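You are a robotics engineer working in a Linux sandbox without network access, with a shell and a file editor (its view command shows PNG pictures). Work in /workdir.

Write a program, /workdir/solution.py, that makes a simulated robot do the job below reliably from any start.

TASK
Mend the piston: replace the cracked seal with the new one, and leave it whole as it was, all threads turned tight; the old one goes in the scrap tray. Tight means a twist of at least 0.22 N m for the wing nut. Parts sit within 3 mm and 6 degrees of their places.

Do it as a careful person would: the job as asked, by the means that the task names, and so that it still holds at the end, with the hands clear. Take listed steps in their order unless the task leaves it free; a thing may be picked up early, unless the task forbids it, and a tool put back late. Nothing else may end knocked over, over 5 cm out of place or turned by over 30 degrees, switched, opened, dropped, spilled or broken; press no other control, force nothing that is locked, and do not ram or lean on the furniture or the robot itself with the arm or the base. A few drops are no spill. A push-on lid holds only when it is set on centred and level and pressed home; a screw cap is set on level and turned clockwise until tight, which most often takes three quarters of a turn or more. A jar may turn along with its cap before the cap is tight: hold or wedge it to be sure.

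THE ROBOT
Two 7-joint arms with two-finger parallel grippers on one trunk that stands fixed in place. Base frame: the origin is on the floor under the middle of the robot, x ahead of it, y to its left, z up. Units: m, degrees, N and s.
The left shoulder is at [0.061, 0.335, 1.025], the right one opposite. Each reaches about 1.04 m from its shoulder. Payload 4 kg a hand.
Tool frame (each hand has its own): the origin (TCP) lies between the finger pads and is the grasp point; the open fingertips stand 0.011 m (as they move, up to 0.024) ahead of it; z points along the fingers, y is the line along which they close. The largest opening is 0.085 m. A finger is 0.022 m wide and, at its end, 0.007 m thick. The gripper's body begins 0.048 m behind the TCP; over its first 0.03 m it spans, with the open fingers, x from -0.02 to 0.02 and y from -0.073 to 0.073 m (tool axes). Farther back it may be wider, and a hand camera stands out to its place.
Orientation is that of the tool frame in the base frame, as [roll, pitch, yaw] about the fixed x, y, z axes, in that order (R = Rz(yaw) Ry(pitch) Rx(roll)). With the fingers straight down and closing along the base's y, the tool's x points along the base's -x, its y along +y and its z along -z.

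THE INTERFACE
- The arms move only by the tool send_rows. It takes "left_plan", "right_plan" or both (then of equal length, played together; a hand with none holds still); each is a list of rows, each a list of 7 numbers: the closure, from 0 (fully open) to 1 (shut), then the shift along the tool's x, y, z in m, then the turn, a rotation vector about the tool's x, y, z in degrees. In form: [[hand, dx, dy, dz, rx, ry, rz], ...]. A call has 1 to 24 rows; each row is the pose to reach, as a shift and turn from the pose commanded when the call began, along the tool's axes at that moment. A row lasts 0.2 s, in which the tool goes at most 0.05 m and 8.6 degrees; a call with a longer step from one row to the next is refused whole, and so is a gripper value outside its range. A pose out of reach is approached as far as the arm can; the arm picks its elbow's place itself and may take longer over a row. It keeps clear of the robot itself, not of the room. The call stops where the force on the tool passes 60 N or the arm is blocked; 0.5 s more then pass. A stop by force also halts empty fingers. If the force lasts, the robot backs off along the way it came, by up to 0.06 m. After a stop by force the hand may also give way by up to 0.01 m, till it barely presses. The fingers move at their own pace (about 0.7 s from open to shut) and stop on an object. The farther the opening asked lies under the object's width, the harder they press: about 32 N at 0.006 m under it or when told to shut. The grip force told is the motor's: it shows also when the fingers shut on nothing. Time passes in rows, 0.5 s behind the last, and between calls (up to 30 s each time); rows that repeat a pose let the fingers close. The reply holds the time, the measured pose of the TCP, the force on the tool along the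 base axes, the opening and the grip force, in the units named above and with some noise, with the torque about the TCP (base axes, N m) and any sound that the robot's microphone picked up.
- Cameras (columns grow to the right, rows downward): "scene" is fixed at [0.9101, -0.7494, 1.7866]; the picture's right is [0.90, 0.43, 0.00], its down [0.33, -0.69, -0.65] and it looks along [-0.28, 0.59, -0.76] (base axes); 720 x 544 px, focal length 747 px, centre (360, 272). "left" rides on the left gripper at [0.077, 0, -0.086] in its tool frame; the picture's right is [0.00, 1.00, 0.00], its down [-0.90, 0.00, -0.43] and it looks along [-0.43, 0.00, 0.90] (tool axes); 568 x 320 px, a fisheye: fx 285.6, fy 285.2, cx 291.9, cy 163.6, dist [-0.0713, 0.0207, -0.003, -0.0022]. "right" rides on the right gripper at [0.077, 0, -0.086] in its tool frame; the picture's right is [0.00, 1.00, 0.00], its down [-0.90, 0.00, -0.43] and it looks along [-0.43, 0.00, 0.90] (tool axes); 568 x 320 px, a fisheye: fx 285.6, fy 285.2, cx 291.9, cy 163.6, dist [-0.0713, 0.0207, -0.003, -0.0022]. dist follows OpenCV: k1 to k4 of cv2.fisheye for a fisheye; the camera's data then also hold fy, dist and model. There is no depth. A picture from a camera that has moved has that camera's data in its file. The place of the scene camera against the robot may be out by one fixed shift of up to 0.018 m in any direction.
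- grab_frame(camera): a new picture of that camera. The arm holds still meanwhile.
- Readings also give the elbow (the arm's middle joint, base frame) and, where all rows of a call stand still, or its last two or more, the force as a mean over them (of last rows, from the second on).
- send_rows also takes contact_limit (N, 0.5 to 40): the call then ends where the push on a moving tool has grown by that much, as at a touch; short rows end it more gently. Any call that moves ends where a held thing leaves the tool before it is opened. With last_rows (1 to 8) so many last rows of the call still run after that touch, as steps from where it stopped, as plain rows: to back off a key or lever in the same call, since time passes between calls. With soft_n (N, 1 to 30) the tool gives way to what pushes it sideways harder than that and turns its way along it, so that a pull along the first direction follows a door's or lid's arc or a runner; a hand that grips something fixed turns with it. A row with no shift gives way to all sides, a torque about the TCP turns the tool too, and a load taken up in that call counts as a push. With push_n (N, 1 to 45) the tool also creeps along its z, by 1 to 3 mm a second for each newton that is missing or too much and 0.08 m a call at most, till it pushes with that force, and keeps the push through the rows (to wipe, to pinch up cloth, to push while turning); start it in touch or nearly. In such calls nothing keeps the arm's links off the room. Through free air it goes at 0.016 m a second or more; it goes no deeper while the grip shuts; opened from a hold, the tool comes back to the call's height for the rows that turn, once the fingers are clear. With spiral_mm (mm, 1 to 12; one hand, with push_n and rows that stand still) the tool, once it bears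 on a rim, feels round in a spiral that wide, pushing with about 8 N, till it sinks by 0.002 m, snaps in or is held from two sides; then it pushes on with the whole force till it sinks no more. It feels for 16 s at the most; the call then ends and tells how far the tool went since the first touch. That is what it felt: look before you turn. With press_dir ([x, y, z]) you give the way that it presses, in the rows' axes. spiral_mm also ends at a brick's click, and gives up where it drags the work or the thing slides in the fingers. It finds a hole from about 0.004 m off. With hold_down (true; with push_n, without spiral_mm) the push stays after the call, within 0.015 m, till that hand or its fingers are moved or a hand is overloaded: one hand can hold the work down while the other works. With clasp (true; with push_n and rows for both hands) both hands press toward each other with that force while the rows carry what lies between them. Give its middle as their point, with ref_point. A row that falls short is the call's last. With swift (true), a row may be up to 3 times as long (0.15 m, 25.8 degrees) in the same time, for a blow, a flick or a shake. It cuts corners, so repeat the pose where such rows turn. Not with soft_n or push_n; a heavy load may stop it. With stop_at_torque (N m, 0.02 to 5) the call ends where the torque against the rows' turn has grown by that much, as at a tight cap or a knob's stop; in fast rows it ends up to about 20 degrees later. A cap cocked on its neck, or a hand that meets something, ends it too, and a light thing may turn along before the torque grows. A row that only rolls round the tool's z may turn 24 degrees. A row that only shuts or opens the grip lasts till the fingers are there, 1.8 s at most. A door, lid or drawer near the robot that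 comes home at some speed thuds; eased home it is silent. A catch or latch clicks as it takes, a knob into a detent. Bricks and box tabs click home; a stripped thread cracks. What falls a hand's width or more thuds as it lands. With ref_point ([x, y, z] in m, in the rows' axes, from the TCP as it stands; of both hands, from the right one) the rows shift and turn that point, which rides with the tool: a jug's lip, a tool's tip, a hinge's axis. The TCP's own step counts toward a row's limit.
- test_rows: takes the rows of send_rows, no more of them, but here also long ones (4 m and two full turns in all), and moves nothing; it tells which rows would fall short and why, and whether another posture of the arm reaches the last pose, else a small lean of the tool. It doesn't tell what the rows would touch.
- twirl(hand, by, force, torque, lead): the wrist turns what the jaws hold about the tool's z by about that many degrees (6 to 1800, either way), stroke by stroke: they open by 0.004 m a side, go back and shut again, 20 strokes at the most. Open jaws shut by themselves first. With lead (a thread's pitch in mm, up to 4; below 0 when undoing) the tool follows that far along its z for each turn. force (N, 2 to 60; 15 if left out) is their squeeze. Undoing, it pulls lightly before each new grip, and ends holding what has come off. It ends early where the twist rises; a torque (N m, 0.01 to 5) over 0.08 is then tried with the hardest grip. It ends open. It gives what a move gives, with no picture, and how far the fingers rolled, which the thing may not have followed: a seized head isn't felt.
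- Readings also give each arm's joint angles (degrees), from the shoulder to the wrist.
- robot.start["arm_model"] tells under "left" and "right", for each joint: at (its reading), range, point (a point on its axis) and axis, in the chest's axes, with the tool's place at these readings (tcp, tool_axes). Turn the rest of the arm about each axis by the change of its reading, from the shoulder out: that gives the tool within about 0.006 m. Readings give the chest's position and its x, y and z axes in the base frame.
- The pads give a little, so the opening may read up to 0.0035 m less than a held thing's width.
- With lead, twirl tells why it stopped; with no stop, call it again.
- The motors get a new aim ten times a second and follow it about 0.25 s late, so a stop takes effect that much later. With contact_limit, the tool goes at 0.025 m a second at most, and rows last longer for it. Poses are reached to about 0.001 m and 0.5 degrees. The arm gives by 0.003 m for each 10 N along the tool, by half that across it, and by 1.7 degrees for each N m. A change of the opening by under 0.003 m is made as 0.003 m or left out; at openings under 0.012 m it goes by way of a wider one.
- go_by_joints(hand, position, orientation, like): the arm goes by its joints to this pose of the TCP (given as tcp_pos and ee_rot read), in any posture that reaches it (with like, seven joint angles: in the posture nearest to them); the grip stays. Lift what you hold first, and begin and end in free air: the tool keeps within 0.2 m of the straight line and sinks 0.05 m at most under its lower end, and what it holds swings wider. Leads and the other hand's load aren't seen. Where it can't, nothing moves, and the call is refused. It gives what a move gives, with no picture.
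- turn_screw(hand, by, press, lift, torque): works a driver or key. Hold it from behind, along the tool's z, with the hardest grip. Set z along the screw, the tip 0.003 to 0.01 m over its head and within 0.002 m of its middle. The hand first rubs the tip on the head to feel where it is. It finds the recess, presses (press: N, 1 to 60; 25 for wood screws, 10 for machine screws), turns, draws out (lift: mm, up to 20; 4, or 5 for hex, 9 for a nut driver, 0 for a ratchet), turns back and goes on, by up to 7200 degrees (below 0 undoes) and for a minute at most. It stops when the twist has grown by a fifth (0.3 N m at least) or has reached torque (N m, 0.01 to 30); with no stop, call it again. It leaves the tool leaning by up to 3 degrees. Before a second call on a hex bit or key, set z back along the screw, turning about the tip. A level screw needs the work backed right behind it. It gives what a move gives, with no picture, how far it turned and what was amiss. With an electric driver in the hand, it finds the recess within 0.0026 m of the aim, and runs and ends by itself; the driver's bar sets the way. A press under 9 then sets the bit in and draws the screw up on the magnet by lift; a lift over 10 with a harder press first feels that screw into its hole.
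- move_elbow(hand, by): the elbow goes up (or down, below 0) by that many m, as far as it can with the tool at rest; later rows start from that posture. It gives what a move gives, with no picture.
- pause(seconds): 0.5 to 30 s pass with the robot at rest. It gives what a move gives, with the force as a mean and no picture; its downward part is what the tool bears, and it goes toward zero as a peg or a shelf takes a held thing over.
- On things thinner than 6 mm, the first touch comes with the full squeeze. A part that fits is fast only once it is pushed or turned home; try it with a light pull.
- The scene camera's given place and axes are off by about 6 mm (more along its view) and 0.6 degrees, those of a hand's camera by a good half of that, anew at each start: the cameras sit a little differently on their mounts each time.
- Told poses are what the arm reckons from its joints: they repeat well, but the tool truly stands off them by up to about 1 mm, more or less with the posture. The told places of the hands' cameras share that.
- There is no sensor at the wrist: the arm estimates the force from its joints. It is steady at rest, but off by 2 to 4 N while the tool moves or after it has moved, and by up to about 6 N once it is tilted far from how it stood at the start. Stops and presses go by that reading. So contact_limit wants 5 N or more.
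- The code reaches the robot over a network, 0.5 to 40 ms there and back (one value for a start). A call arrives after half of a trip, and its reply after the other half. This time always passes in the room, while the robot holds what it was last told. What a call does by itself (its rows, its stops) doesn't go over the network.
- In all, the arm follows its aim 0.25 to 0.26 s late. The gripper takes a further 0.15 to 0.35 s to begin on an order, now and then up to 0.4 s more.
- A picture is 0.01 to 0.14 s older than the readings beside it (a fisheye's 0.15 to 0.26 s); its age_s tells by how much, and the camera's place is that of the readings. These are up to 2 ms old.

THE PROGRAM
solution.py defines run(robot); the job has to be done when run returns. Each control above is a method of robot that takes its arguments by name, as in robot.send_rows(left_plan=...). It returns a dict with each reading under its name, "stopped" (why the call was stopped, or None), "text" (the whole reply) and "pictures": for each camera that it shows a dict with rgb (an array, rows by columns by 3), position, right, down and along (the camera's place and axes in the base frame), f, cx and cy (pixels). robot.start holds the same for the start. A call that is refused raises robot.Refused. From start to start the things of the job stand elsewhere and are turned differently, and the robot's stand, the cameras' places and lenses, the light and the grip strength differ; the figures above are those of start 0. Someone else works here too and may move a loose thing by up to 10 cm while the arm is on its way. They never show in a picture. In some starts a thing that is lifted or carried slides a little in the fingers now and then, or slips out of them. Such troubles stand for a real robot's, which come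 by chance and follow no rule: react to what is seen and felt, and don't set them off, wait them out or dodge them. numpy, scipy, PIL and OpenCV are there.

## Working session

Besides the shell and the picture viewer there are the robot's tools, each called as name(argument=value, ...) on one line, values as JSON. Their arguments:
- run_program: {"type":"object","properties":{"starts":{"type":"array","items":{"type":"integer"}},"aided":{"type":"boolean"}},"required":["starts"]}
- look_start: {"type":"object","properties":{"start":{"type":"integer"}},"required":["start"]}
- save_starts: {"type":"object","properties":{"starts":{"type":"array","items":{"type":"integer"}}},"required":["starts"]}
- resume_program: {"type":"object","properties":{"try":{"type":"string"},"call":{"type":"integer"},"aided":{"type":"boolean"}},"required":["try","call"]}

Start 0 reads:
clock: 0.0
left_tcp_pos: [0.4448, 0.1167, 1.0817]
left_ee_rot: [-180.0, 0.0, -179.9]
left_contact_force: [0.0, 0.0, 0.0]
left_moment: [0.0, 0.0, 0.0]
left_width: 0.0853
left_finger_force: 0.0
left_joint angles: [8.8, 20.3, -29.7, 77.9, 10.0, 84.4, 141.9]
left_elbow: [0.2019, 0.3139, 1.421]
right_tcp_pos: [0.3926, -0.2389, 1.1123]
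right_ee_rot: [179.8, 0.1, 179.9]
right_contact_force: [0.0, 0.0, 0.0]
right_moment: [0.0, 0.0, 0.0]
right_width: 0.0853
right_finger_force: 0.0
right_joint angles: [-45.4, 17.6, -80.1, 88.4, 17.2, 88.4, 145.3]
right_elbow: [0.1371, -0.4239, 1.4281]
chest position: [-0.0, -0.0001, 1.0249]
chest axes: [[1.0, 0.0, 0.0], [0.0, 1.0, 0.0], [0.0, 0.0, 1.0]]
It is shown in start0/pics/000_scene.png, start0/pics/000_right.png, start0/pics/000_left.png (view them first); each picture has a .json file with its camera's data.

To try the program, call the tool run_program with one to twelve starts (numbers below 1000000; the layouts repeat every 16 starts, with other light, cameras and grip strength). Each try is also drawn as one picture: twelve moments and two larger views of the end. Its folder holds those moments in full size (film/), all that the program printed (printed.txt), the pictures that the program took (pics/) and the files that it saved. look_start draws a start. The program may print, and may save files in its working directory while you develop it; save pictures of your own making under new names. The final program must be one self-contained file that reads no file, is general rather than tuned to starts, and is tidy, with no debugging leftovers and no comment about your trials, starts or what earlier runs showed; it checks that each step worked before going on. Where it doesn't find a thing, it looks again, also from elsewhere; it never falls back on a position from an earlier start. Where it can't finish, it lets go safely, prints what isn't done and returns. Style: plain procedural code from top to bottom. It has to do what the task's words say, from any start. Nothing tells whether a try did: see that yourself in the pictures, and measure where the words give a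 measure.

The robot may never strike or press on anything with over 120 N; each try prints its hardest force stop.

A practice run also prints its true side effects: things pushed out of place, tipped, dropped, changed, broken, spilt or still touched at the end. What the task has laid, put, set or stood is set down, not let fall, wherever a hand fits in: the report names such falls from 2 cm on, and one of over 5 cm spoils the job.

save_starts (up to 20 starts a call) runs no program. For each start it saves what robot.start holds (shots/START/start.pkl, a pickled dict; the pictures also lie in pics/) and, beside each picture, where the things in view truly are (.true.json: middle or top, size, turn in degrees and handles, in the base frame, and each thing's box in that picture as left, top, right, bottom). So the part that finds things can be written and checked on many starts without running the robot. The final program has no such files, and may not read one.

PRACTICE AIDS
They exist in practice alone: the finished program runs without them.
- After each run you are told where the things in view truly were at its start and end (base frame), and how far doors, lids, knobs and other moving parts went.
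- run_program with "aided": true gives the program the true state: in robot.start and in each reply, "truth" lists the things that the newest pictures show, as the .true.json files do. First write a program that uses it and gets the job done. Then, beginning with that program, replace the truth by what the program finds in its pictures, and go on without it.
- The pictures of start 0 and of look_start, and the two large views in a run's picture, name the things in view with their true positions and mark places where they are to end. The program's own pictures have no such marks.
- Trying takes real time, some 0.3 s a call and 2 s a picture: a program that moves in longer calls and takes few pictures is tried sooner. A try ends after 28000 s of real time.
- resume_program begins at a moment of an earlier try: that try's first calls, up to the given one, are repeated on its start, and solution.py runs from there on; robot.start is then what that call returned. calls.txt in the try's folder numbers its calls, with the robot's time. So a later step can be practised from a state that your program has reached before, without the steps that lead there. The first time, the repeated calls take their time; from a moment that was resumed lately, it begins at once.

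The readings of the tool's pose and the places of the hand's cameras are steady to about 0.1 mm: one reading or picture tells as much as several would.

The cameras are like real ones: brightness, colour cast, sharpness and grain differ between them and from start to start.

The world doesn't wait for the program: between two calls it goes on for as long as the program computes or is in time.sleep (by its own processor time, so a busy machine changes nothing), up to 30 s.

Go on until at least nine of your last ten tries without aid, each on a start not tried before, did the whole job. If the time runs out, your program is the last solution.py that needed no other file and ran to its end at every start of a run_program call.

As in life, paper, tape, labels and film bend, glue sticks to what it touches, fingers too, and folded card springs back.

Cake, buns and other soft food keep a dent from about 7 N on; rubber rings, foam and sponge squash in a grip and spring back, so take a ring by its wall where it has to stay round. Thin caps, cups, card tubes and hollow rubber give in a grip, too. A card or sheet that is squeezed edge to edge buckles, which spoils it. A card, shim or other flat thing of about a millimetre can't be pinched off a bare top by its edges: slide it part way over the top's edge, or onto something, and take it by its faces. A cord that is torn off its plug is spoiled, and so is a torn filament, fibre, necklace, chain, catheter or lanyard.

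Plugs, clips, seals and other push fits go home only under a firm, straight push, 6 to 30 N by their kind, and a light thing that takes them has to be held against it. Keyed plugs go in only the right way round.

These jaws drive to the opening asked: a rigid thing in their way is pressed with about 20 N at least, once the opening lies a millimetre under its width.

```bash
cd /workdir; ls -laR . | head -50; for f in start0/pics/*.json; do echo $f; cat $f; echo; done; nproc; free -g; python3 -c "import cv2, numpy, scipy; print(cv2.__version__, numpy.__version__, scipy.__version__)"
```

```text
.:
total 16
drwxr-xr-x  4 agent agent 4096 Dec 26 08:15 .
drwxr-xr-x 22 root  root  4096 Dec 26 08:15 ..
drwxr-xr-x  2 agent agent 4096 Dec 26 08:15 pics
drwxr-xr-x  3 agent agent 4096 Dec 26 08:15 start0

./pics:
total 8
drwxr-xr-x 2 agent agent 4096 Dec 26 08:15 .
drwxr-xr-x 4 agent agent 4096 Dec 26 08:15 ..

./start0:
total 12
drwxr-xr-x 3 agent agent 4096 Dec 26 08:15 .
drwxr-xr-x 4 agent agent 4096 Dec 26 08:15 ..
drwxr-xr-x 2 agent agent 4096 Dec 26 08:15 pics

./start0/pics:
total 1236
drwxr-xr-x 2 agent agent   4096 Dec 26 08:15 .
drwxr-xr-x 3 agent agent   4096 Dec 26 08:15 ..
-rw-r--r-- 1 agent agent    270 Jan  1  1970 000_left.json
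-rw-r--r-- 1 agent agent 283540 Jan  1  1970 000_left.png
-rw-r--r-- 1 agent agent    271 Jan  1  1970 000_right.json
-rw-r--r-- 1 agent agent 323993 Jan  1  1970 000_right.png
-rw-r--r-- 1 agent agent    197 Jan  1  1970 000_scene.json
-rw-r--r-- 1 agent agent 628354 Jan  1  1970 000_scene.png
start0/pics/000_left.json
{"position": [0.3684, 0.1172, 1.1671], "right": [-0.0029, 1.0, 0.0021], "down": [0.9023, 0.0016, 0.431], "along": [0.431, 0.0031, -0.9023], "f": 285.6, "cx": 291.9, "cy": 163.6, "fy": 285.2, "dist": [-0.0713, 0.0207, -0.003, -0.0022], "model": "fisheye", "age_s": 0.189}
start0/pics/000_right.json
{"position": [0.3163, -0.2391, 1.198], "right": [0.0003, 1.0, 0.0047], "down": [0.9019, -0.0023, 0.4319], "along": [0.4319, 0.0042, -0.9019], "f": 285.6, "cx": 291.9, "cy": 163.6, "fy": 285.2, "dist": [-0.0713, 0.0207, -0.003, -0.0022], "model": "fisheye", "age_s": 0.18}
start0/pics/000_scene.json
{"position": [0.9101, -0.7494, 1.7866], "right": [0.9035, 0.4287, 0.0], "down": [0.3264, -0.6878, -0.6484], "along": [-0.278, 0.5858, -0.7613], "f": 747.3, "cx": 360.0, "cy": 272.0, "age_s": 0.033}
2
               total        used        free      shared  buff/cache   available
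Mem:               3           0           3           0           0           3
Swap:              0           0           0
4.12.0 2.3.5 1.16.1
```

View /workdir/start0/pics/000_scene.png

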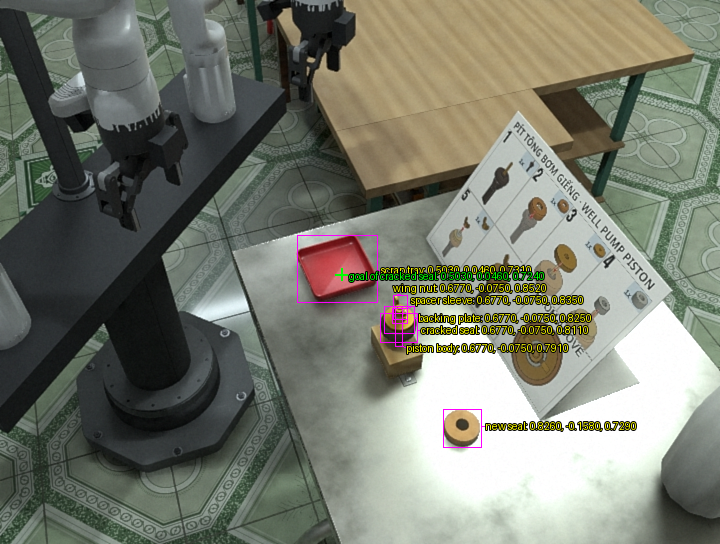

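View /workdir/start0/pics/000_right.png

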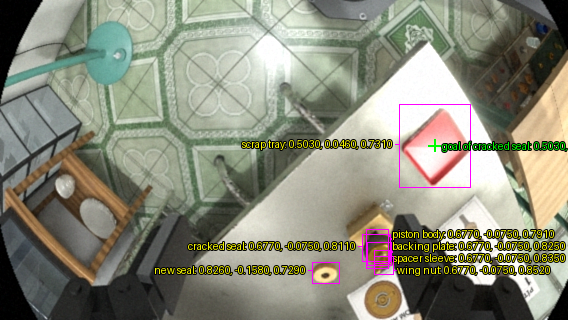

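View /workdir/start0/pics/000_left.png

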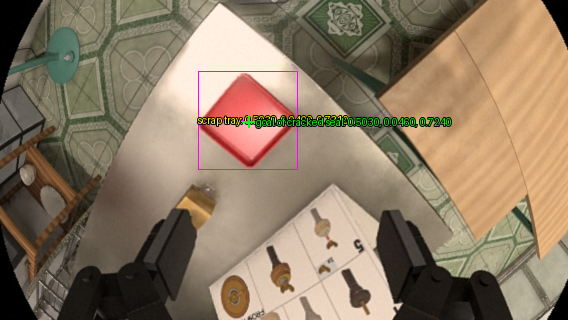

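save_starts(starts=[0,1,2,3,4,5,6,7,8,9,10,11,12,13,14,15])

```text
shots/0: start.pkl, pics/000_scene.true.json, pics/000_right.true.json, pics/000_left.true.json
shots/1: start.pkl, pics/000_scene.true.json, pics/000_right.true.json, pics/000_left.true.json
shots/2: start.pkl, pics/000_scene.true.json, pics/000_right.true.json, pics/000_left.true.json
shots/3: start.pkl, pics/000_scene.true.json, pics/000_right.true.json, pics/000_left.true.json
shots/4: start.pkl, pics/000_scene.true.json, pics/000_right.true.json, pics/000_left.true.json
shots/5: start.pkl, pics/000_scene.true.json, pics/000_right.true.json, pics/000_left.true.json
shots/6: start.pkl, pics/000_scene.true.json, pics/000_right.true.json, pics/000_left.true.json
shots/7: start.pkl, pics/000_scene.true.json, pics/000_right.true.json, pics/000_left.true.json
shots/8: start.pkl, pics/000_scene.true.json, pics/000_right.true.json, pics/000_left.true.json
shots/9: start.pkl, pics/000_scene.true.json, pics/000_right.true.json, pics/000_left.true.json
shots/10: start.pkl, pics/000_scene.true.json, pics/000_right.true.json, pics/000_left.true.json
shots/11: start.pkl, pics/000_scene.true.json, pics/000_right.true.json, pics/000_left.true.json
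shots/12: start.pkl, pics/000_scene.true.json, pics/000_right.true.json, pics/000_left.true.json
shots/13: start.pkl, pics/000_scene.true.json, pics/000_right.true.json, pics/000_left.true.json
shots/14: start.pkl, pics/000_scene.true.json, pics/000_right.true.json, pics/000_left.true.json
shots/15: start.pkl, pics/000_scene.true.json, pics/000_right.true.json, pics/000_left.true.json
```

```bash
cd /workdir; ls shots/0 shots/0/pics; cat shots/0/pics/000_scene.true.json; echo; python3 -c "
import pickle
d=pickle.load(open('shots/0/start.pkl','rb'))
for k,v in d.items():
    if k=='pictures':
        for c,p in v.items(): print(c,{a:(b if a!='rgb' else b.shape) for a,b in p.items()})
    else: print(k,':',v)
"
```

```text
shots/0:
pics
start.pkl

shots/0/pics:
000_left.json
000_left.png
000_left.true.json
000_right.json
000_right.png
000_right.true.json
000_scene.json
000_scene.png
000_scene.true.json
{"time_s": 0.0, "things": [{"name": "new seal", "centre": [0.826, -0.158, 0.729], "size": [0.059, 0.059, 0.018], "yaw": 62.0, "tilt": 0, "foot_top_z": [0.72, 0.738], "box": [443, 409, 481, 447]}, {"name": "backing plate", "centre": [0.677, -0.075, 0.825], "size": [0.048, 0.048, 0.009], "yaw": -43.0, "tilt": 0, "foot_top_z": [0.82, 0.829], "box": [384, 306, 414, 333]}, {"name": "spacer sleeve", "centre": [0.677, -0.075, 0.835], "size": [0.024, 0.024, 0.012], "yaw": -43.0, "tilt": 0, "foot_top_z": [0.829, 0.841], "box": [392, 308, 407, 323]}, {"name": "wing nut", "centre": [0.677, -0.075, 0.852], "size": [0.042, 0.018, 0.023], "yaw": -43.0, "tilt": 0, "foot_top_z": [0.841, 0.864], "box": [393, 295, 407, 319]}, {"name": "cracked seal", "centre": [0.677, -0.075, 0.811], "size": [0.059, 0.059, 0.018], "yaw": -43.0, "tilt": 0, "foot_top_z": [0.802, 0.82], "box": [380, 313, 417,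 342]}, {"name": "scrap", "top": [0.503, 0.046, 0.724], "size": [0.114, 0.114], "yaw": -43.0}, {"name": "scrap tray", "centre": [0.503, 0.046, 0.731], "size": [0.12, 0.12, 0.022], "yaw": -43.0, "tilt": 0, "foot_top_z": [0.72, 0.742], "box": [297, 235, 377, 302]}, {"name": "piston body", "centre": [0.677, -0.075, 0.791], "size": [0.049, 0.049, 0.13], "yaw": -43.0, "tilt": 0, "foot_top_z": [0.726, 0.856], "box": [395, 306, 402, 346]}]}
stopped : None
text : clock: 0.0
left_tcp_pos: [0.4448, 0.1167, 1.0817]
left_ee_rot: [-180.0, 0.0, -179.9]
left_contact_force: [0.0, 0.0, 0.0]
left_moment: [0.0, 0.0, 0.0]
left_width: 0.0853
left_finger_force: 0.0
left_joint angles: [8.8, 20.3, -29.7, 77.9, 10.0, 84.4, 141.9]
left_elbow: [0.2019, 0.3139, 1.421]
right_tcp_pos: [0.3926, -0.2389, 1.1123]
right_ee_rot: [179.8, 0.1, 179.9]
right_contact_force: [0.0, 0.0, 0.0]
right_moment: [0.0, 0.0, 0.0]
right_width: 0.0853
right_finger_force: 0.0
right_joint angles: [-45.4, 17.6, -80.1, 88.4, 17.2, 88.4, 145.3]
right_elbow: [0.1371, -0.4239, 1.4281]
chest position: [-0.0, -0.0001, 1.0249]
chest axes: [[1.0, 0.0, 0.0], [0.0, 1.0, 0.0], [0.0, 0.0, 1.0]]
clock : 0.0
left_tcp_pos : [0.4448, 0.1167, 1.0817]
left_ee_rot : [-180.0, 0.0, -179.9]
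left_contact_force : [0.0, 0.0, 0.0]
left_moment : [0.0, 0.0, 0.0]
left_width : 0.0853
left_finger_force : 0.0
left_joint angles : [8.8, 20.3, -29.7, 77.9, 10.0, 84.4, 141.9]
left_elbow : [0.2019, 0.3139, 1.421]
right_tcp_pos : [0.3926, -0.2389, 1.1123]
right_ee_rot : [179.8, 0.1, 179.9]
right_contact_force : [0.0, 0.0, 0.0]
right_moment : [0.0, 0.0, 0.0]
right_width : 0.0853
right_finger_force : 0.0
right_joint angles : [-45.4, 17.6, -80.1, 88.4, 17.2, 88.4, 145.3]
right_elbow : [0.1371, -0.4239, 1.4281]
chest position : [-0.0, -0.0001, 1.0249]
chest axes : [[1.0, 0.0, 0.0], [0.0, 1.0, 0.0], [0.0, 0.0, 1.0]]
scene {'position': array([ 0.9101, -0.7494,  1.7866]), 'right': array([0.9035, 0.4287, 0.    ]), 'down': array([ 0.3264, -0.6878, -0.6484]), 'along': array([-0.278 ,  0.5858, -0.7613]), 'f': 747.3, 'cx': 360.0, 'cy': 272.0, 'age_s': 0.033, 'rgb': (544, 720, 3)}
right {'position': array([ 0.3163, -0.2391,  1.198 ]), 'right': array([3.0e-04, 1.0e+00, 4.7e-03]), 'down': array([ 0.9019, -0.0023,  0.4319]), 'along': array([ 0.4319,  0.0042, -0.9019]), 'f': 285.6, 'cx': 291.9, 'cy': 163.6, 'fy': 285.2, 'dist': array([-0.0713,  0.0207, -0.003 , -0.0022]), 'model': 'fisheye', 'age_s': 0.18, 'rgb': (320, 568, 3)}
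left {'position': array([0.3684, 0.1172, 1.1671]), 'right': array([-0.0029,  1.    ,  0.0021]), 'down': array([0.9023, 0.0016, 0.431 ]), 'along': array([ 0.431 ,  0.0031, -0.9023]), 'f': 285.6, 'cx': 291.9, 'cy': 163.6, 'fy': 285.2, 'dist': array([-0.0713,  0.0207, -0.003 , -0.0022]), 'model': 'fisheye', 'age_s': 0.189, 'rgb': (320, 568, 3)}
arm_model : {'left': {'at': [8.82, 20.26, -29.73, 77.92, 9.98, 84.4, 141.9], 'range': [[-175.0, 175.0], [-126.0, 126.0], [-175.0, 175.0], [2.0, 145.0], [-175.0, 175.0], [-117.0, 117.0], [-175.0, 175.0]], 'point': [[0.06, 0.33, -0.1284], [0.0608, 0.3353, 0.0], [0.1338, 0.3304, 0.1974], [0.202, 0.3143, 0.3958], [0.3618, 0.1816, 0.3765], [0.4447, 0.1166, 0.3662], [0.4447, 0.1166, 0.1987]], 'axis': [[0.0, 0.0, -1.0], [0.1533, 0.9882, 0.0], [0.3422, -0.0531, 0.9381], [0.5928, 0.7868, -0.1717], [0.7845, -0.6124, -0.0978], [0.6154, 0.7882, 0.0008], [0.0004, 0.0007, -1.0]], 'slides': [False, False, False, False, False, False, False], 'tcp': [0.4448, 0.1167, 0.0567], 'tool_axes': [[-1.0, -0.0022, -0.0004], [-0.0022, 1.0, 0.0007], [0.0004, 0.0007, -1.0]]}, 'right': {'at': [-45.45, 17.55, -80.07, 88.4, 17.19, 88.37, 145.35], 'range': [[-175.0, 175.0], [-126.0, 126.0], [-175.0, 175.0], [2.0, 145.0], [-175.0, 175.0], [-117.0, 117.0], [-175.0, 175.0]], 'point': [[0.06, -0.33, -0.1284], [0.0562, -0.3338, 0.0], [0.0961, -0.3835, 0.2006], [0.1372, -0.4236, 0.4031], [0.3053, -0.3003, 0.3997], [0.3924, -0.24, 0.397], [0.3926, -0.2393, 0.2295]], 'axis': [[0.0, 0.0, 1.0], [0.7126, 0.7015, 0.0], [-0.2116, 0.2149, -0.9534], [-0.536, 0.7902, 0.2971], [-0.8229, -0.5677, 0.0253], [-0.5678, 0.8232, 0.0018], [-0.0015, -0.0032, 1.0]], 'slides': [False, False, False, False, False, False, False], 'tcp': [0.3928, -0.2389, 0.0875], 'tool_axes': [[-1.0, 0.001, -0.0015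], [0.001, 1.0, 0.0032], [0.0015, 0.0032, -1.0]]}}
```

```bash
cd /workdir; mkdir -p w; python3 -c "
from PIL import Image
for k in range(4):
    im=Image.new('RGB',(1440,1088))
    for i in range(4):
        im.paste(Image.open(f'shots/{k*4+i}/pics/000_scene.png'),((i%2)*720,(i//2)*544))
    im.save(f'w/m{k}.png')
"
```

```text
(no output)
```

View /workdir/w/m0.png

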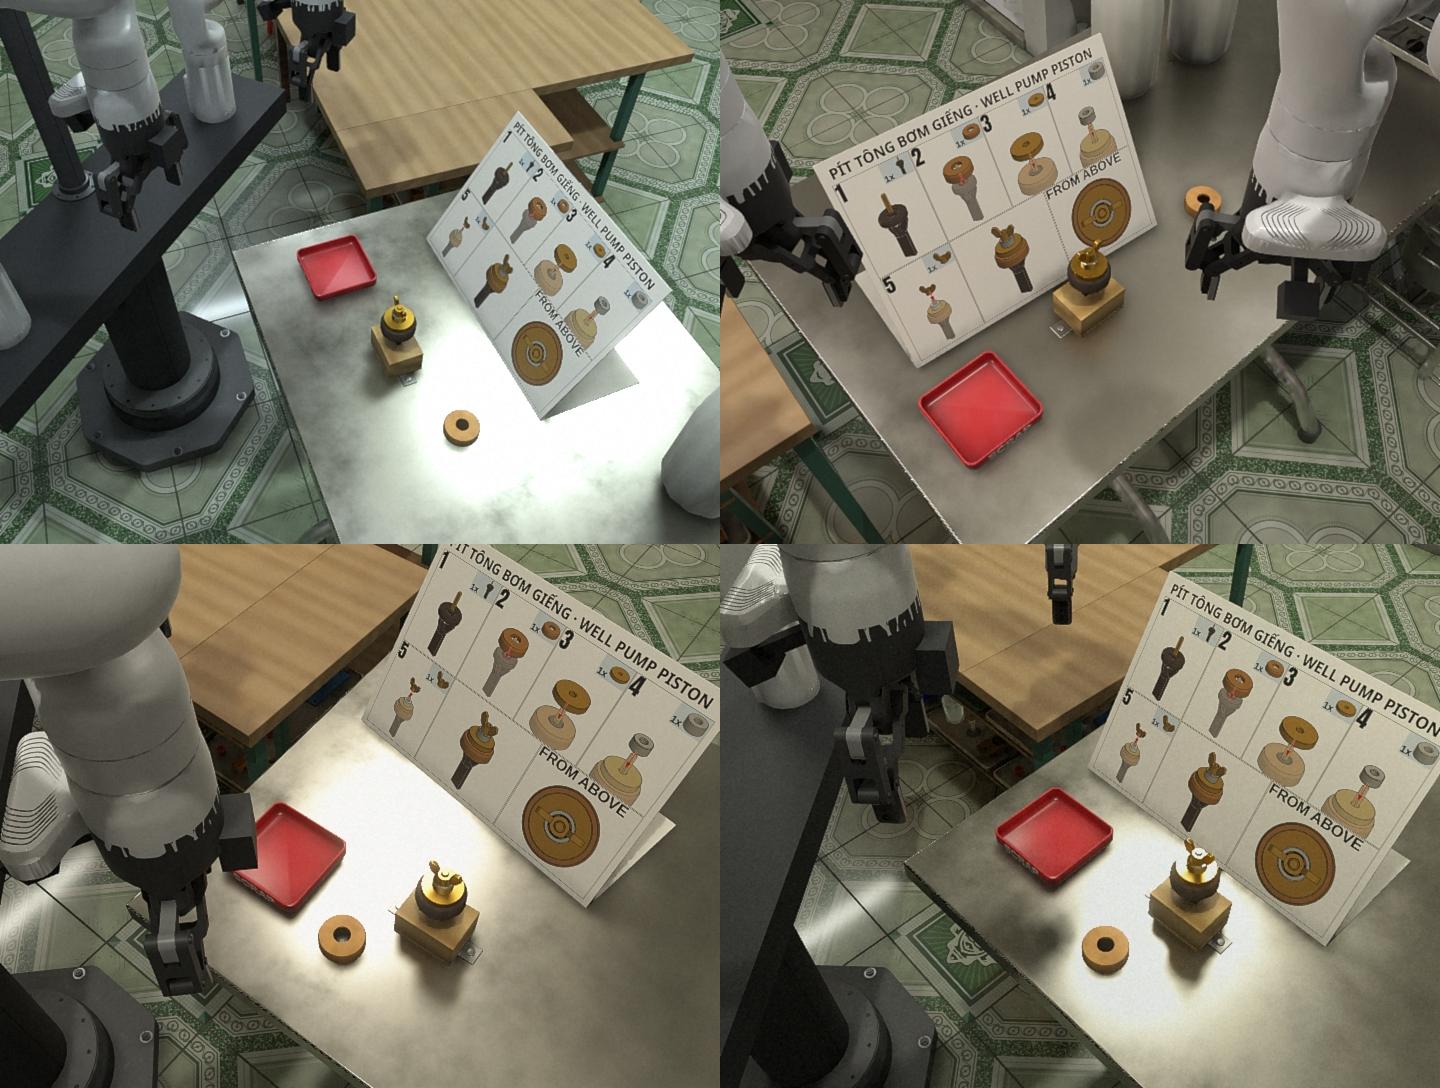

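View /workdir/w/m1.png

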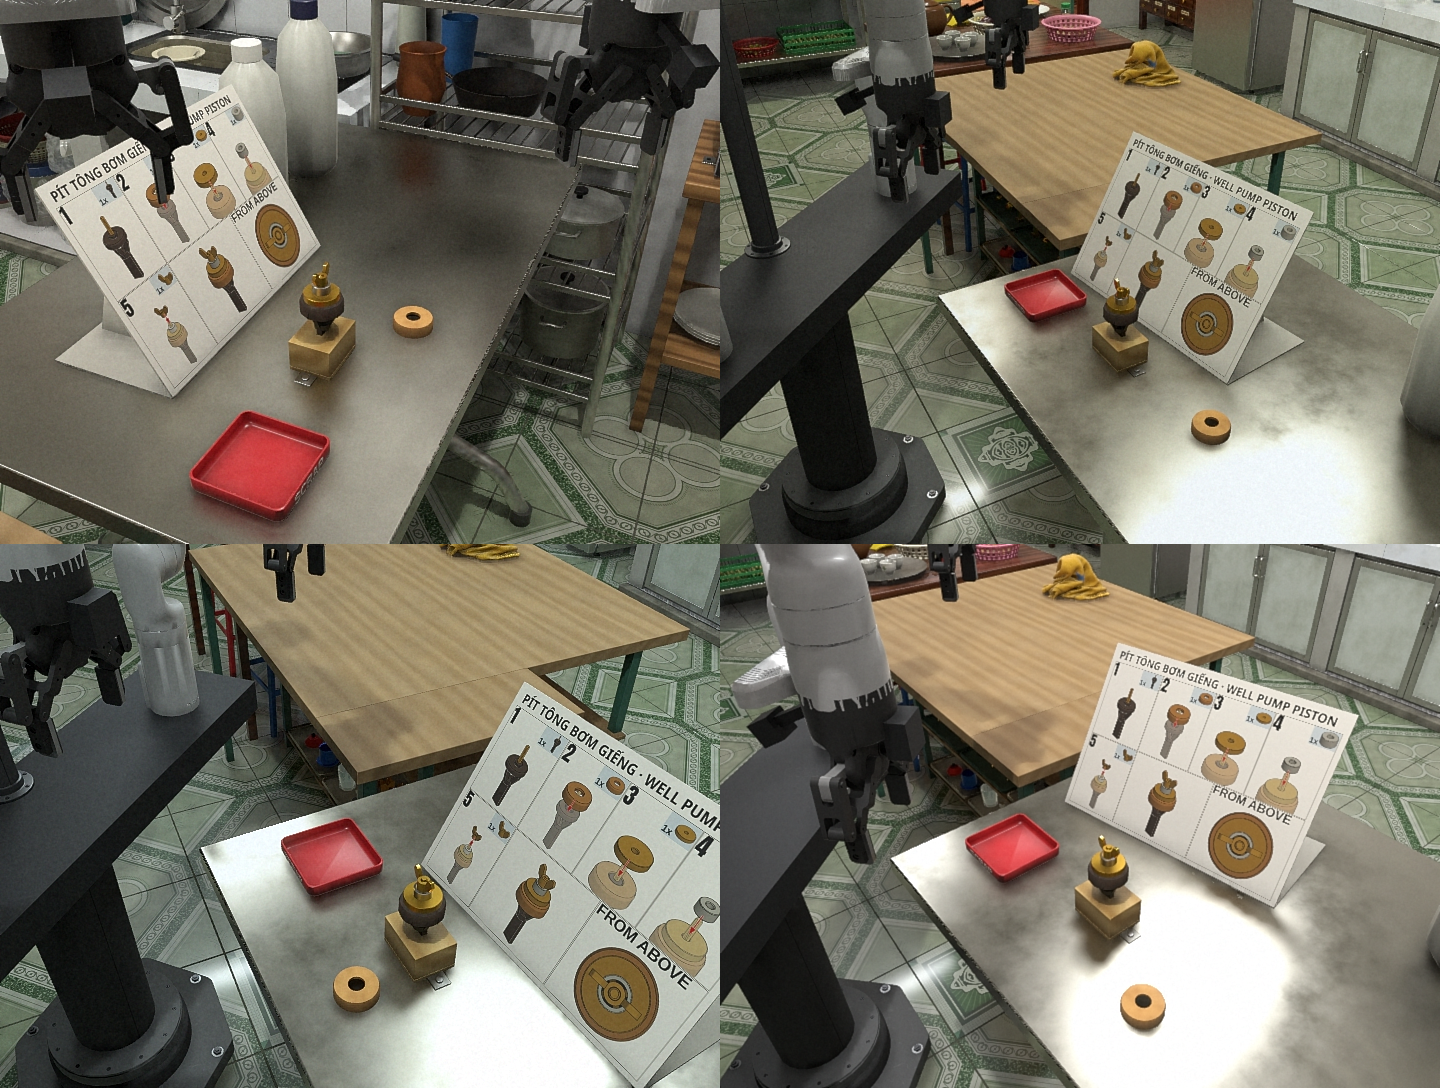

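View /workdir/w/m2.png

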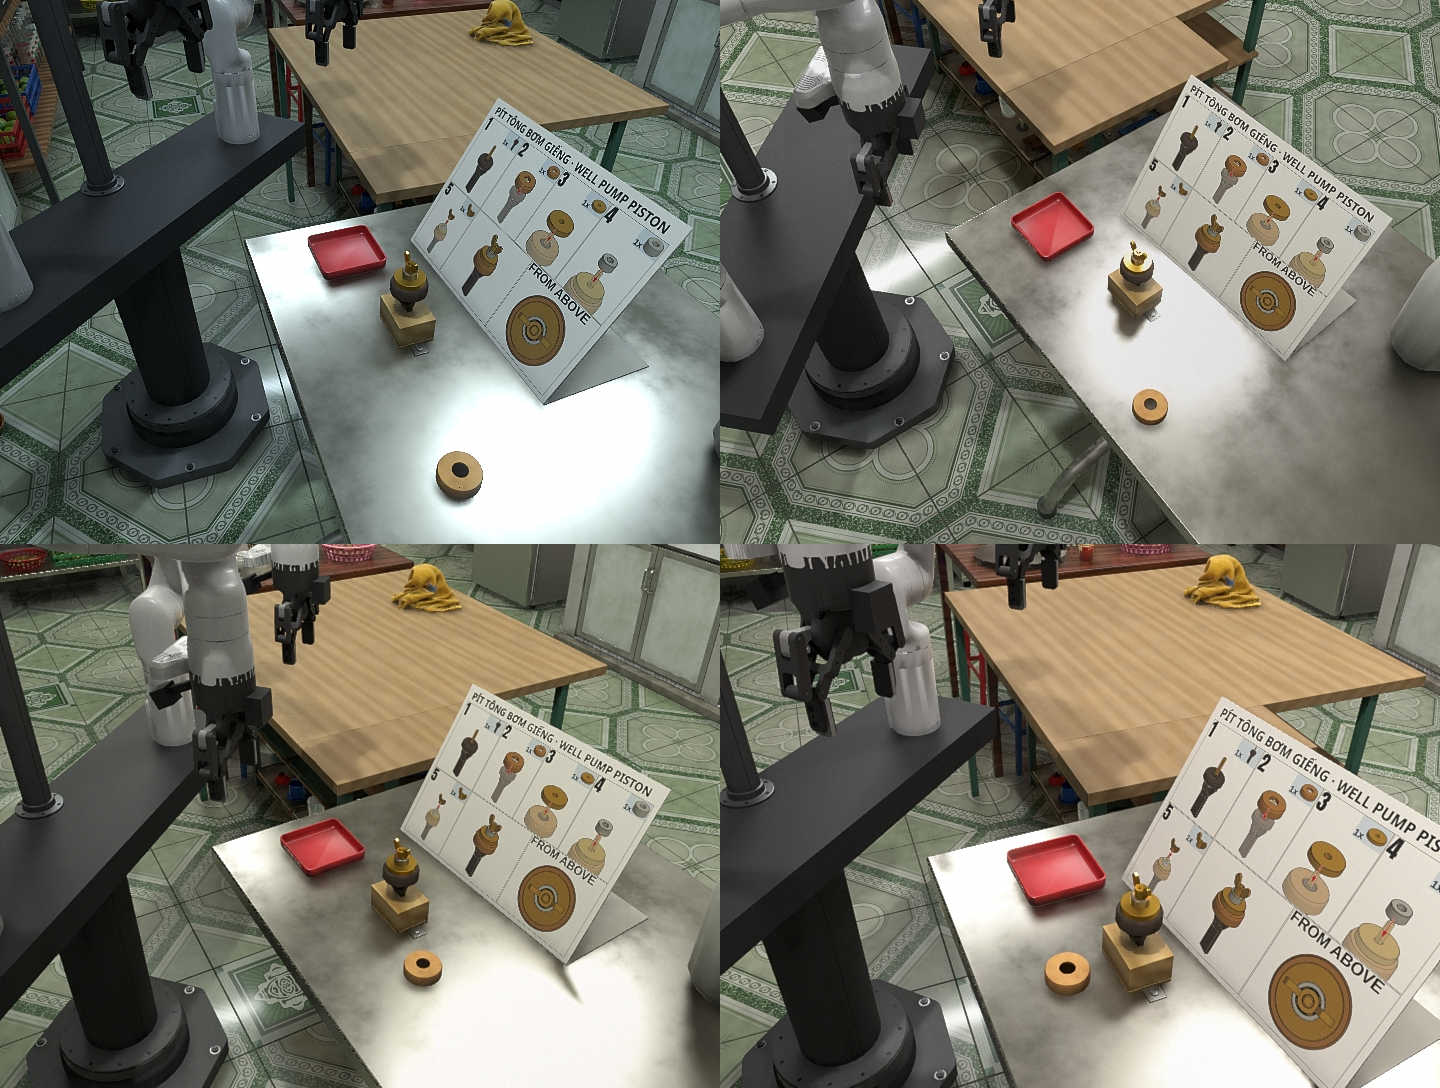

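View /workdir/w/m3.png

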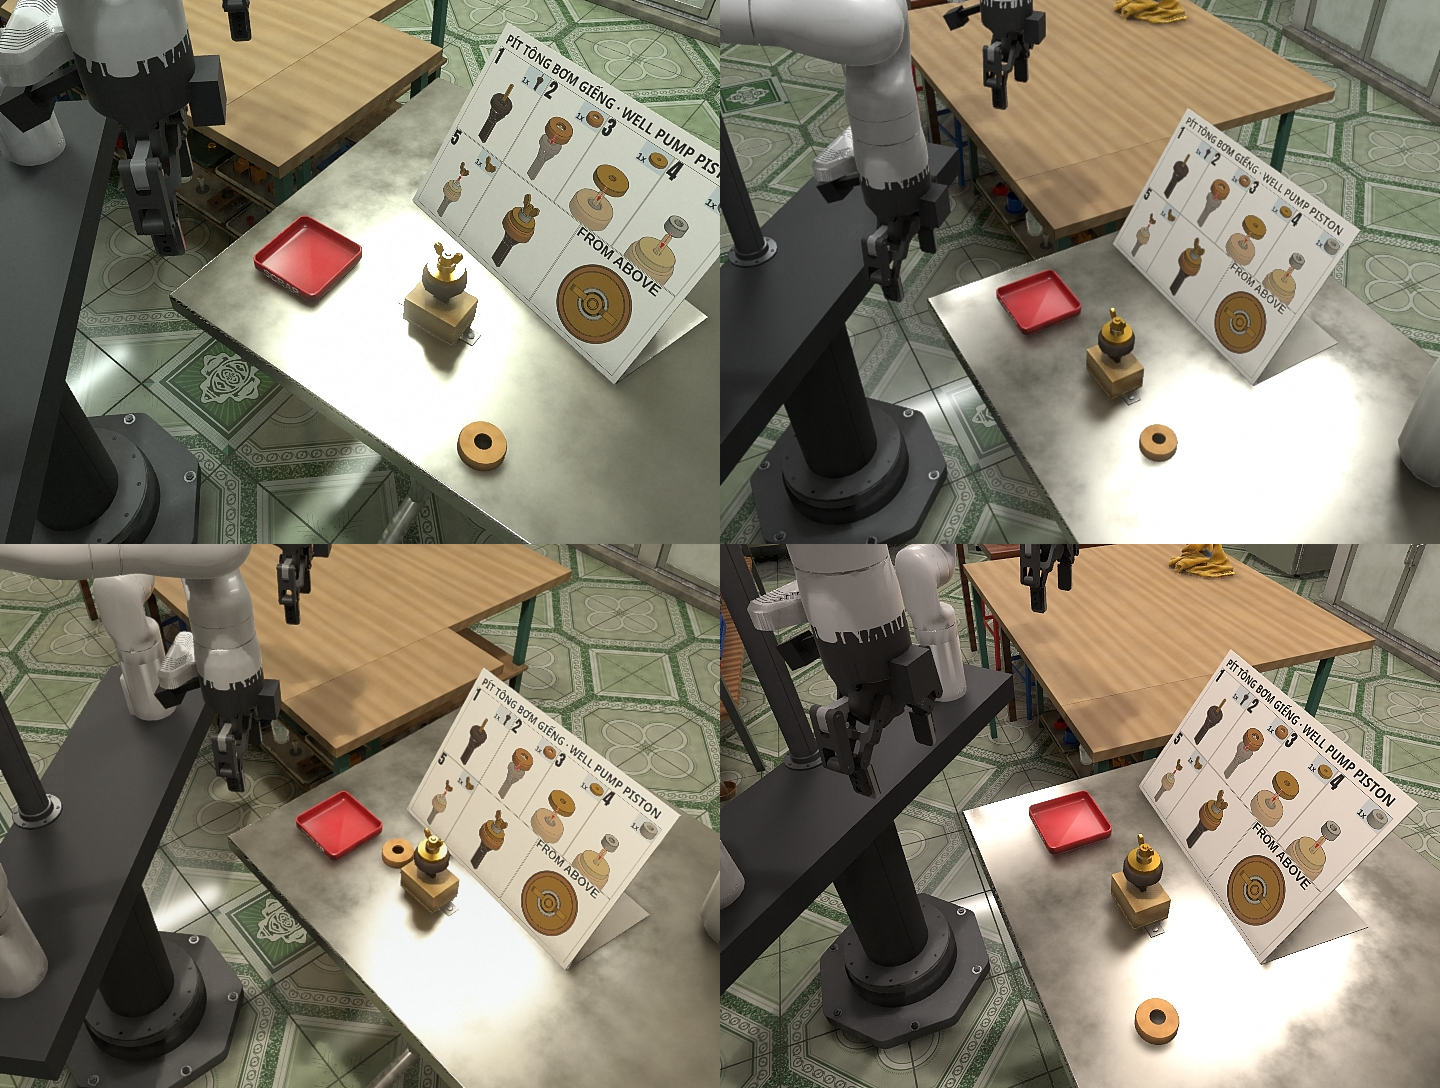

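```bash
cd /workdir; python3 -c "
import json,pickle
for s in range(16):
    d=pickle.load(open(f'shots/{s}/start.pkl','rb'))
    print('==',s,'L',d['left_tcp_pos'],'R',d['right_tcp_pos'],'chest',d['chest position'],'cam',d['scene']['position'],d['scene']['f'])
    t=json.load(open(f'shots/{s}/pics/000_scene.true.json'))
    for x in t['things']:
        print('   ',x['name'],x.get('centre',x.get('top')),x['size'],x['yaw'],x.get('tilt'),x.get('foot_top_z'))
"
```

```text
Traceback (most recent call last):
  File "<string>", line 5, in <module>
    print('==',s,'L',d['left_tcp_pos'],'R',d['right_tcp_pos'],'chest',d['chest position'],'cam',d['scene']['position'],d['scene']['f'])
                                                                                                ~^^^^^^^^^
KeyError: 'scene'
```

```bash
cd /workdir; python3 -c "
import json,pickle
for s in range(16):
    d=pickle.load(open(f'shots/{s}/start.pkl','rb'))
    print('==',s,'L',d['left_tcp_pos'],'R',d['right_tcp_pos'],d['right_ee_rot'],'chest',d['chest position'],'cam',d['pictures']['scene']['position'],d['pictures']['scene']['f'], d['pictures']['right']['f'],d['pictures']['right']['rgb'].shape)
    t=json.load(open(f'shots/{s}/pics/000_scene.true.json'))
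    for x in t['things']:
        if s<2 or x['name'] in ('new seal','scrap tray','wing nut'):print('   ',x['name'],x.get('centre',x.get('top')),x['size'],x['yaw'],x.get('tilt'),x.get('foot_top_z'))
"; python3 -c "
from PIL import Image
a=Image.open('shots/2/pics/000_scene.png').crop((350,0,720,420)).resize((1110,1260),Image.LANCZOS); a.save('w/a.png')
im=Image.new('RGB',(1500,700))
im.paste(Image.open('shots/4/pics/000_scene.png').crop((270,250,370,390)).resize((500,700),Image.LANCZOS),(0,0))
im.paste(Image.open('shots/11/pics/000_scene.png').crop((370,315,470,455)).resize((500,700),Image.LANCZOS),(500,0))
im.paste(Image.open('shots/6/pics/000_scene.png').crop((370,310,470,450)).resize((500,700),Image.LANCZOS),(1000,0))
im.save('w/b.png')
"
```

```text
== 0 L [0.4448, 0.1167, 1.0817] R [0.3926, -0.2389, 1.1123] [179.8, 0.1, 179.9] chest [-0.0, -0.0001, 1.0249] cam [ 0.9101 -0.7494  1.7866] 747.3 285.6 (320, 568, 3)
    new seal [0.826, -0.158, 0.729] [0.059, 0.059, 0.018] 62.0 0 [0.72, 0.738]
    backing plate [0.677, -0.075, 0.825] [0.048, 0.048, 0.009] -43.0 0 [0.82, 0.829]
    spacer sleeve [0.677, -0.075, 0.835] [0.024, 0.024, 0.012] -43.0 0 [0.829, 0.841]
    wing nut [0.677, -0.075, 0.852] [0.042, 0.018, 0.023] -43.0 0 [0.841, 0.864]
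    cracked seal [0.677, -0.075, 0.811] [0.059, 0.059, 0.018] -43.0 0 [0.802, 0.82]
    scrap [0.503, 0.046, 0.724] [0.114, 0.114] -43.0 None None
    scrap tray [0.503, 0.046, 0.731] [0.12, 0.12, 0.022] -43.0 0 [0.72, 0.742]
    piston body [0.677, -0.075, 0.791] [0.049, 0.049, 0.13] -43.0 0 [0.726, 0.856]
== 1 L [0.4306, 0.1613, 1.0865] R [0.4843, -0.2474, 1.0656] [-180.0, 0.1, -180.0] chest [-0.0001, -0.0, 1.0248] cam [ 0.0968 -0.1271  1.5913] 736.1 285.6 (320, 568, 3)
    new seal [0.89, -0.235, 0.729] [0.059, 0.059, 0.018] -134.0 0 [0.72, 0.738]
    backing plate [0.677, -0.075, 0.825] [0.048, 0.048, 0.009] -43.0 0 [0.82, 0.829]
    spacer sleeve [0.677, -0.075, 0.835] [0.024, 0.024, 0.012] -43.0 0 [0.829, 0.841]
    wing nut [0.677, -0.075, 0.852] [0.042, 0.018, 0.023] -43.0 0 [0.841, 0.864]
    cracked seal [0.677, -0.075, 0.811] [0.059, 0.059, 0.018] -43.0 0 [0.802, 0.82]
    scrap [0.503, 0.047, 0.724] [0.114, 0.114] -43.0 None None
    piston body [0.677, -0.075, 0.791] [0.049, 0.049, 0.13] -43.0 0 [0.726, 0.856]
    scrap tray [0.503, 0.047, 0.731] [0.12, 0.12, 0.022] -43.0 0 [0.72, 0.742]
== 2 L [0.4518, 0.0855, 1.0894] R [0.4831, -0.2493, 1.0643] [-180.0, 0.0, 180.0] chest [-0.0, -0.0002, 1.0247] cam [ 0.5599 -0.5105  1.5524] 747.3 285.6 (320, 568, 3)
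    new seal [0.599, -0.112, 0.729] [0.059, 0.059, 0.018] -37.0 0 [0.72, 0.738]
    wing nut [0.712, -0.11, 0.852] [0.042, 0.018, 0.023] -43.0 0 [0.841, 0.864]
    scrap tray [0.538, 0.011, 0.731] [0.12, 0.12, 0.022] -43.0 0 [0.72, 0.742]
== 3 L [0.5185, 0.1621, 1.0338] R [0.4151, -0.1983, 1.1088] [179.9, 0.1, -180.0] chest [-0.0001, 0.0003, 1.0249] cam [ 0.5662 -0.59    1.5138] 747.3 285.6 (320, 568, 3)
    new seal [0.575, -0.126, 0.729] [0.059, 0.059, 0.018] -156.0 0 [0.72, 0.738]
    wing nut [0.677, -0.075, 0.852] [0.042, 0.018, 0.023] -43.0 0 [0.841, 0.864]
    scrap tray [0.503, 0.047, 0.731] [0.12, 0.12, 0.022] -43.0 0 [0.72, 0.742]
== 4 L [0.4309, 0.1596, 1.1159] R [0.4524, -0.3011, 1.0855] [-180.0, 0.0, -180.0] chest [0.0, 0.0, 1.0248] cam [-0.1047  0.1332  1.366 ] 747.3 285.6 (320, 568, 3)
    new seal [0.706, -0.218, 0.729] [0.059, 0.059, 0.018] 72.0 0 [0.72, 0.738]
    wing nut [0.677, -0.075, 0.852] [0.042, 0.018, 0.023] -43.0 0 [0.841, 0.864]
    scrap tray [0.503, 0.047, 0.731] [0.12, 0.12, 0.022] -43.0 0 [0.72, 0.742]
== 5 L [0.4417, 0.1287, 1.106] R [0.4663, -0.2789, 1.0865] [-179.9, 0.1, 180.0] chest [0.0001, 0.0002, 1.0247] cam [ 0.9287 -1.0859  1.516 ] 747.3 285.6 (320, 568, 3)
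    new seal [0.886, -0.248, 0.729] [0.059, 0.059, 0.018] -75.0 0 [0.72, 0.738]
    wing nut [0.712, -0.11, 0.852] [0.042, 0.018, 0.023] -43.0 0 [0.841, 0.864]
    scrap tray [0.538, 0.011, 0.731] [0.12, 0.12, 0.022] -43.0 0 [0.72, 0.742]
== 6 L [0.4426, 0.1259, 1.1132] R [0.3903, -0.2421, 1.1127] [-179.9, 0.0, 180.0] chest [-0.0, -0.0, 1.0247] cam [ 0.825  -0.6832  1.4655] 720.8 285.6 (320, 568, 3)
    new seal [0.624, -0.163, 0.729] [0.059, 0.059, 0.018] -145.0 0 [0.72, 0.738]
    wing nut [0.677, -0.075, 0.852] [0.042, 0.018, 0.023] -43.0 0 [0.841, 0.864]
    scrap tray [0.503, 0.046, 0.731] [0.12, 0.12, 0.022] -43.0 0 [0.72, 0.742]
== 7 L [0.4334, 0.1542, 1.129] R [0.4732, -0.2668, 1.0273] [179.9, 0.0, 180.0] chest [-0.0, -0.0001, 1.0248] cam [ 0.7251 -0.7059  1.3986] 599.4 285.6 (320, 568, 3)
    new seal [0.74, -0.23, 0.729] [0.059, 0.059, 0.018] 65.0 0 [0.72, 0.738]
    wing nut [0.677, -0.075, 0.852] [0.042, 0.018, 0.023] -43.0 0 [0.841, 0.864]
    scrap tray [0.503, 0.047, 0.731] [0.12, 0.12, 0.022] -43.0 0 [0.72, 0.742]
== 8 L [0.4368, 0.1428, 1.0608] R [0.4097, -0.2078, 1.129] [-180.0, -0.1, -179.9] chest [0.0001, -0.0, 1.0248] cam [ 0.9111 -0.7109  1.3867] 576.9 285.6 (320, 568, 3)
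    new seal [0.842, -0.289, 0.729] [0.059, 0.059, 0.018] -153.0 0 [0.72, 0.738]
    wing nut [0.677, -0.075, 0.852] [0.042, 0.018, 0.023] -43.0 0 [0.841, 0.864]
    scrap tray [0.503, 0.047, 0.731] [0.12, 0.12, 0.022] -43.0 0 [0.72, 0.742]
== 9 L [0.4444, 0.1194, 1.0792] R [0.3912, -0.2421, 1.1212] [180.0, -0.1, 179.9] chest [-0.0001, 0.0001, 1.0249] cam [ 0.7595 -0.8553  1.8475] 747.3 285.6 (320, 568, 3)
    new seal [0.768, -0.324, 0.729] [0.059, 0.059, 0.018] 156.0 0 [0.72, 0.738]
    wing nut [0.712, -0.111, 0.852] [0.042, 0.018, 0.023] -43.0 0 [0.841, 0.864]
    scrap tray [0.538, 0.011, 0.731] [0.12, 0.12, 0.022] -43.0 0 [0.72, 0.742]
== 10 L [0.434, 0.1515, 1.0647] R [0.4891, -0.2374, 1.0515] [179.9, 0.1, -180.0] chest [-0.0001, 0.0001, 1.0248] cam [ 0.8803 -0.9705  1.5611] 747.3 285.6 (320, 568, 3)
    new seal [0.741, -0.189, 0.729] [0.059, 0.059, 0.018] -144.0 0 [0.72, 0.738]
    wing nut [0.677, -0.075, 0.852] [0.042, 0.018, 0.023] -43.0 0 [0.841, 0.864]
    scrap tray [0.503, 0.047, 0.731] [0.12, 0.12, 0.022] -43.0 0 [0.72, 0.742]
== 11 L [0.4433, 0.1221, 1.1183] R [0.4133, -0.2012, 1.0939] [-180.0, 0.0, 180.0] chest [-0.0001, 0.0, 1.0249] cam [ 0.8661 -0.681   1.4096] 702.4 285.6 (320, 568, 3)
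    new seal [0.605, -0.129, 0.729] [0.059, 0.059, 0.018] -81.0 0 [0.72, 0.738]
    wing nut [0.677, -0.075, 0.852] [0.042, 0.018, 0.023] -43.0 0 [0.841, 0.864]
    scrap tray [0.503, 0.047, 0.731] [0.12, 0.12, 0.022] -43.0 0 [0.72, 0.742]
== 12 L [0.4483, 0.1014, 1.0927] R [0.401, -0.2251, 1.103] [-179.9, 0.0, 179.9] chest [0.0, -0.0002, 1.0248] cam [ 0.5127 -0.6404  1.4861] 693.8 285.6 (320, 568, 3)
    new seal [0.694, -0.273, 0.729] [0.059, 0.059, 0.018] 88.0 0 [0.72, 0.738]
    wing nut [0.677, -0.075, 0.852] [0.042, 0.018, 0.023] -43.0 0 [0.841, 0.864]
    scrap tray [0.503, 0.046, 0.731] [0.12, 0.12, 0.022] -43.0 0 [0.72, 0.742]
== 13 L [0.4478, 0.104, 1.1161] R [0.4649, -0.28, 1.073] [179.9, -0.1, -180.0] chest [-0.0001, 0.0, 1.025] cam [ 0.8545 -0.873   1.67  ] 747.3 285.6 (320, 568, 3)
    new seal [0.775, -0.186, 0.729] [0.059, 0.059, 0.018] 59.0 0 [0.72, 0.738]
    wing nut [0.677, -0.075, 0.852] [0.042, 0.018, 0.023] -43.0 0 [0.841, 0.864]
    scrap tray [0.503, 0.047, 0.731] [0.12, 0.12, 0.022] -43.0 0 [0.72, 0.742]
== 14 L [0.4355, 0.1484, 1.1264] R [0.4244, -0.1764, 1.085] [-180.0, 0.0, 180.0] chest [0.0002, 0.0001, 1.0247] cam [ 0.6883 -0.8613  1.7533] 747.3 285.6 (320, 568, 3)
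    new seal [0.617, -0.004, 0.729] [0.059, 0.059, 0.018] 28.0 0 [0.72, 0.738]
    wing nut [0.677, -0.075, 0.852] [0.042, 0.018, 0.023] -43.0 0 [0.841, 0.864]
    scrap tray [0.503, 0.047, 0.731] [0.12, 0.12, 0.022] -43.0 0 [0.72, 0.742]
== 15 L [0.4376, 0.142, 1.098] R [0.4661, -0.2787, 1.0881] [-180.0, 0.0, 180.0] chest [0.0001, 0.0001, 1.0247] cam [ 0.8151 -0.6274  1.4316] 558.6 285.6 (320, 568, 3)
    new seal [0.762, -0.251, 0.729] [0.059, 0.059, 0.018] -55.0 0 [0.72, 0.738]
    wing nut [0.677, -0.075, 0.852] [0.042, 0.018, 0.023] -43.0 0 [0.841, 0.864]
    scrap tray [0.503, 0.047, 0.731] [0.12, 0.12, 0.022] -43.0 0 [0.72, 0.742]
```

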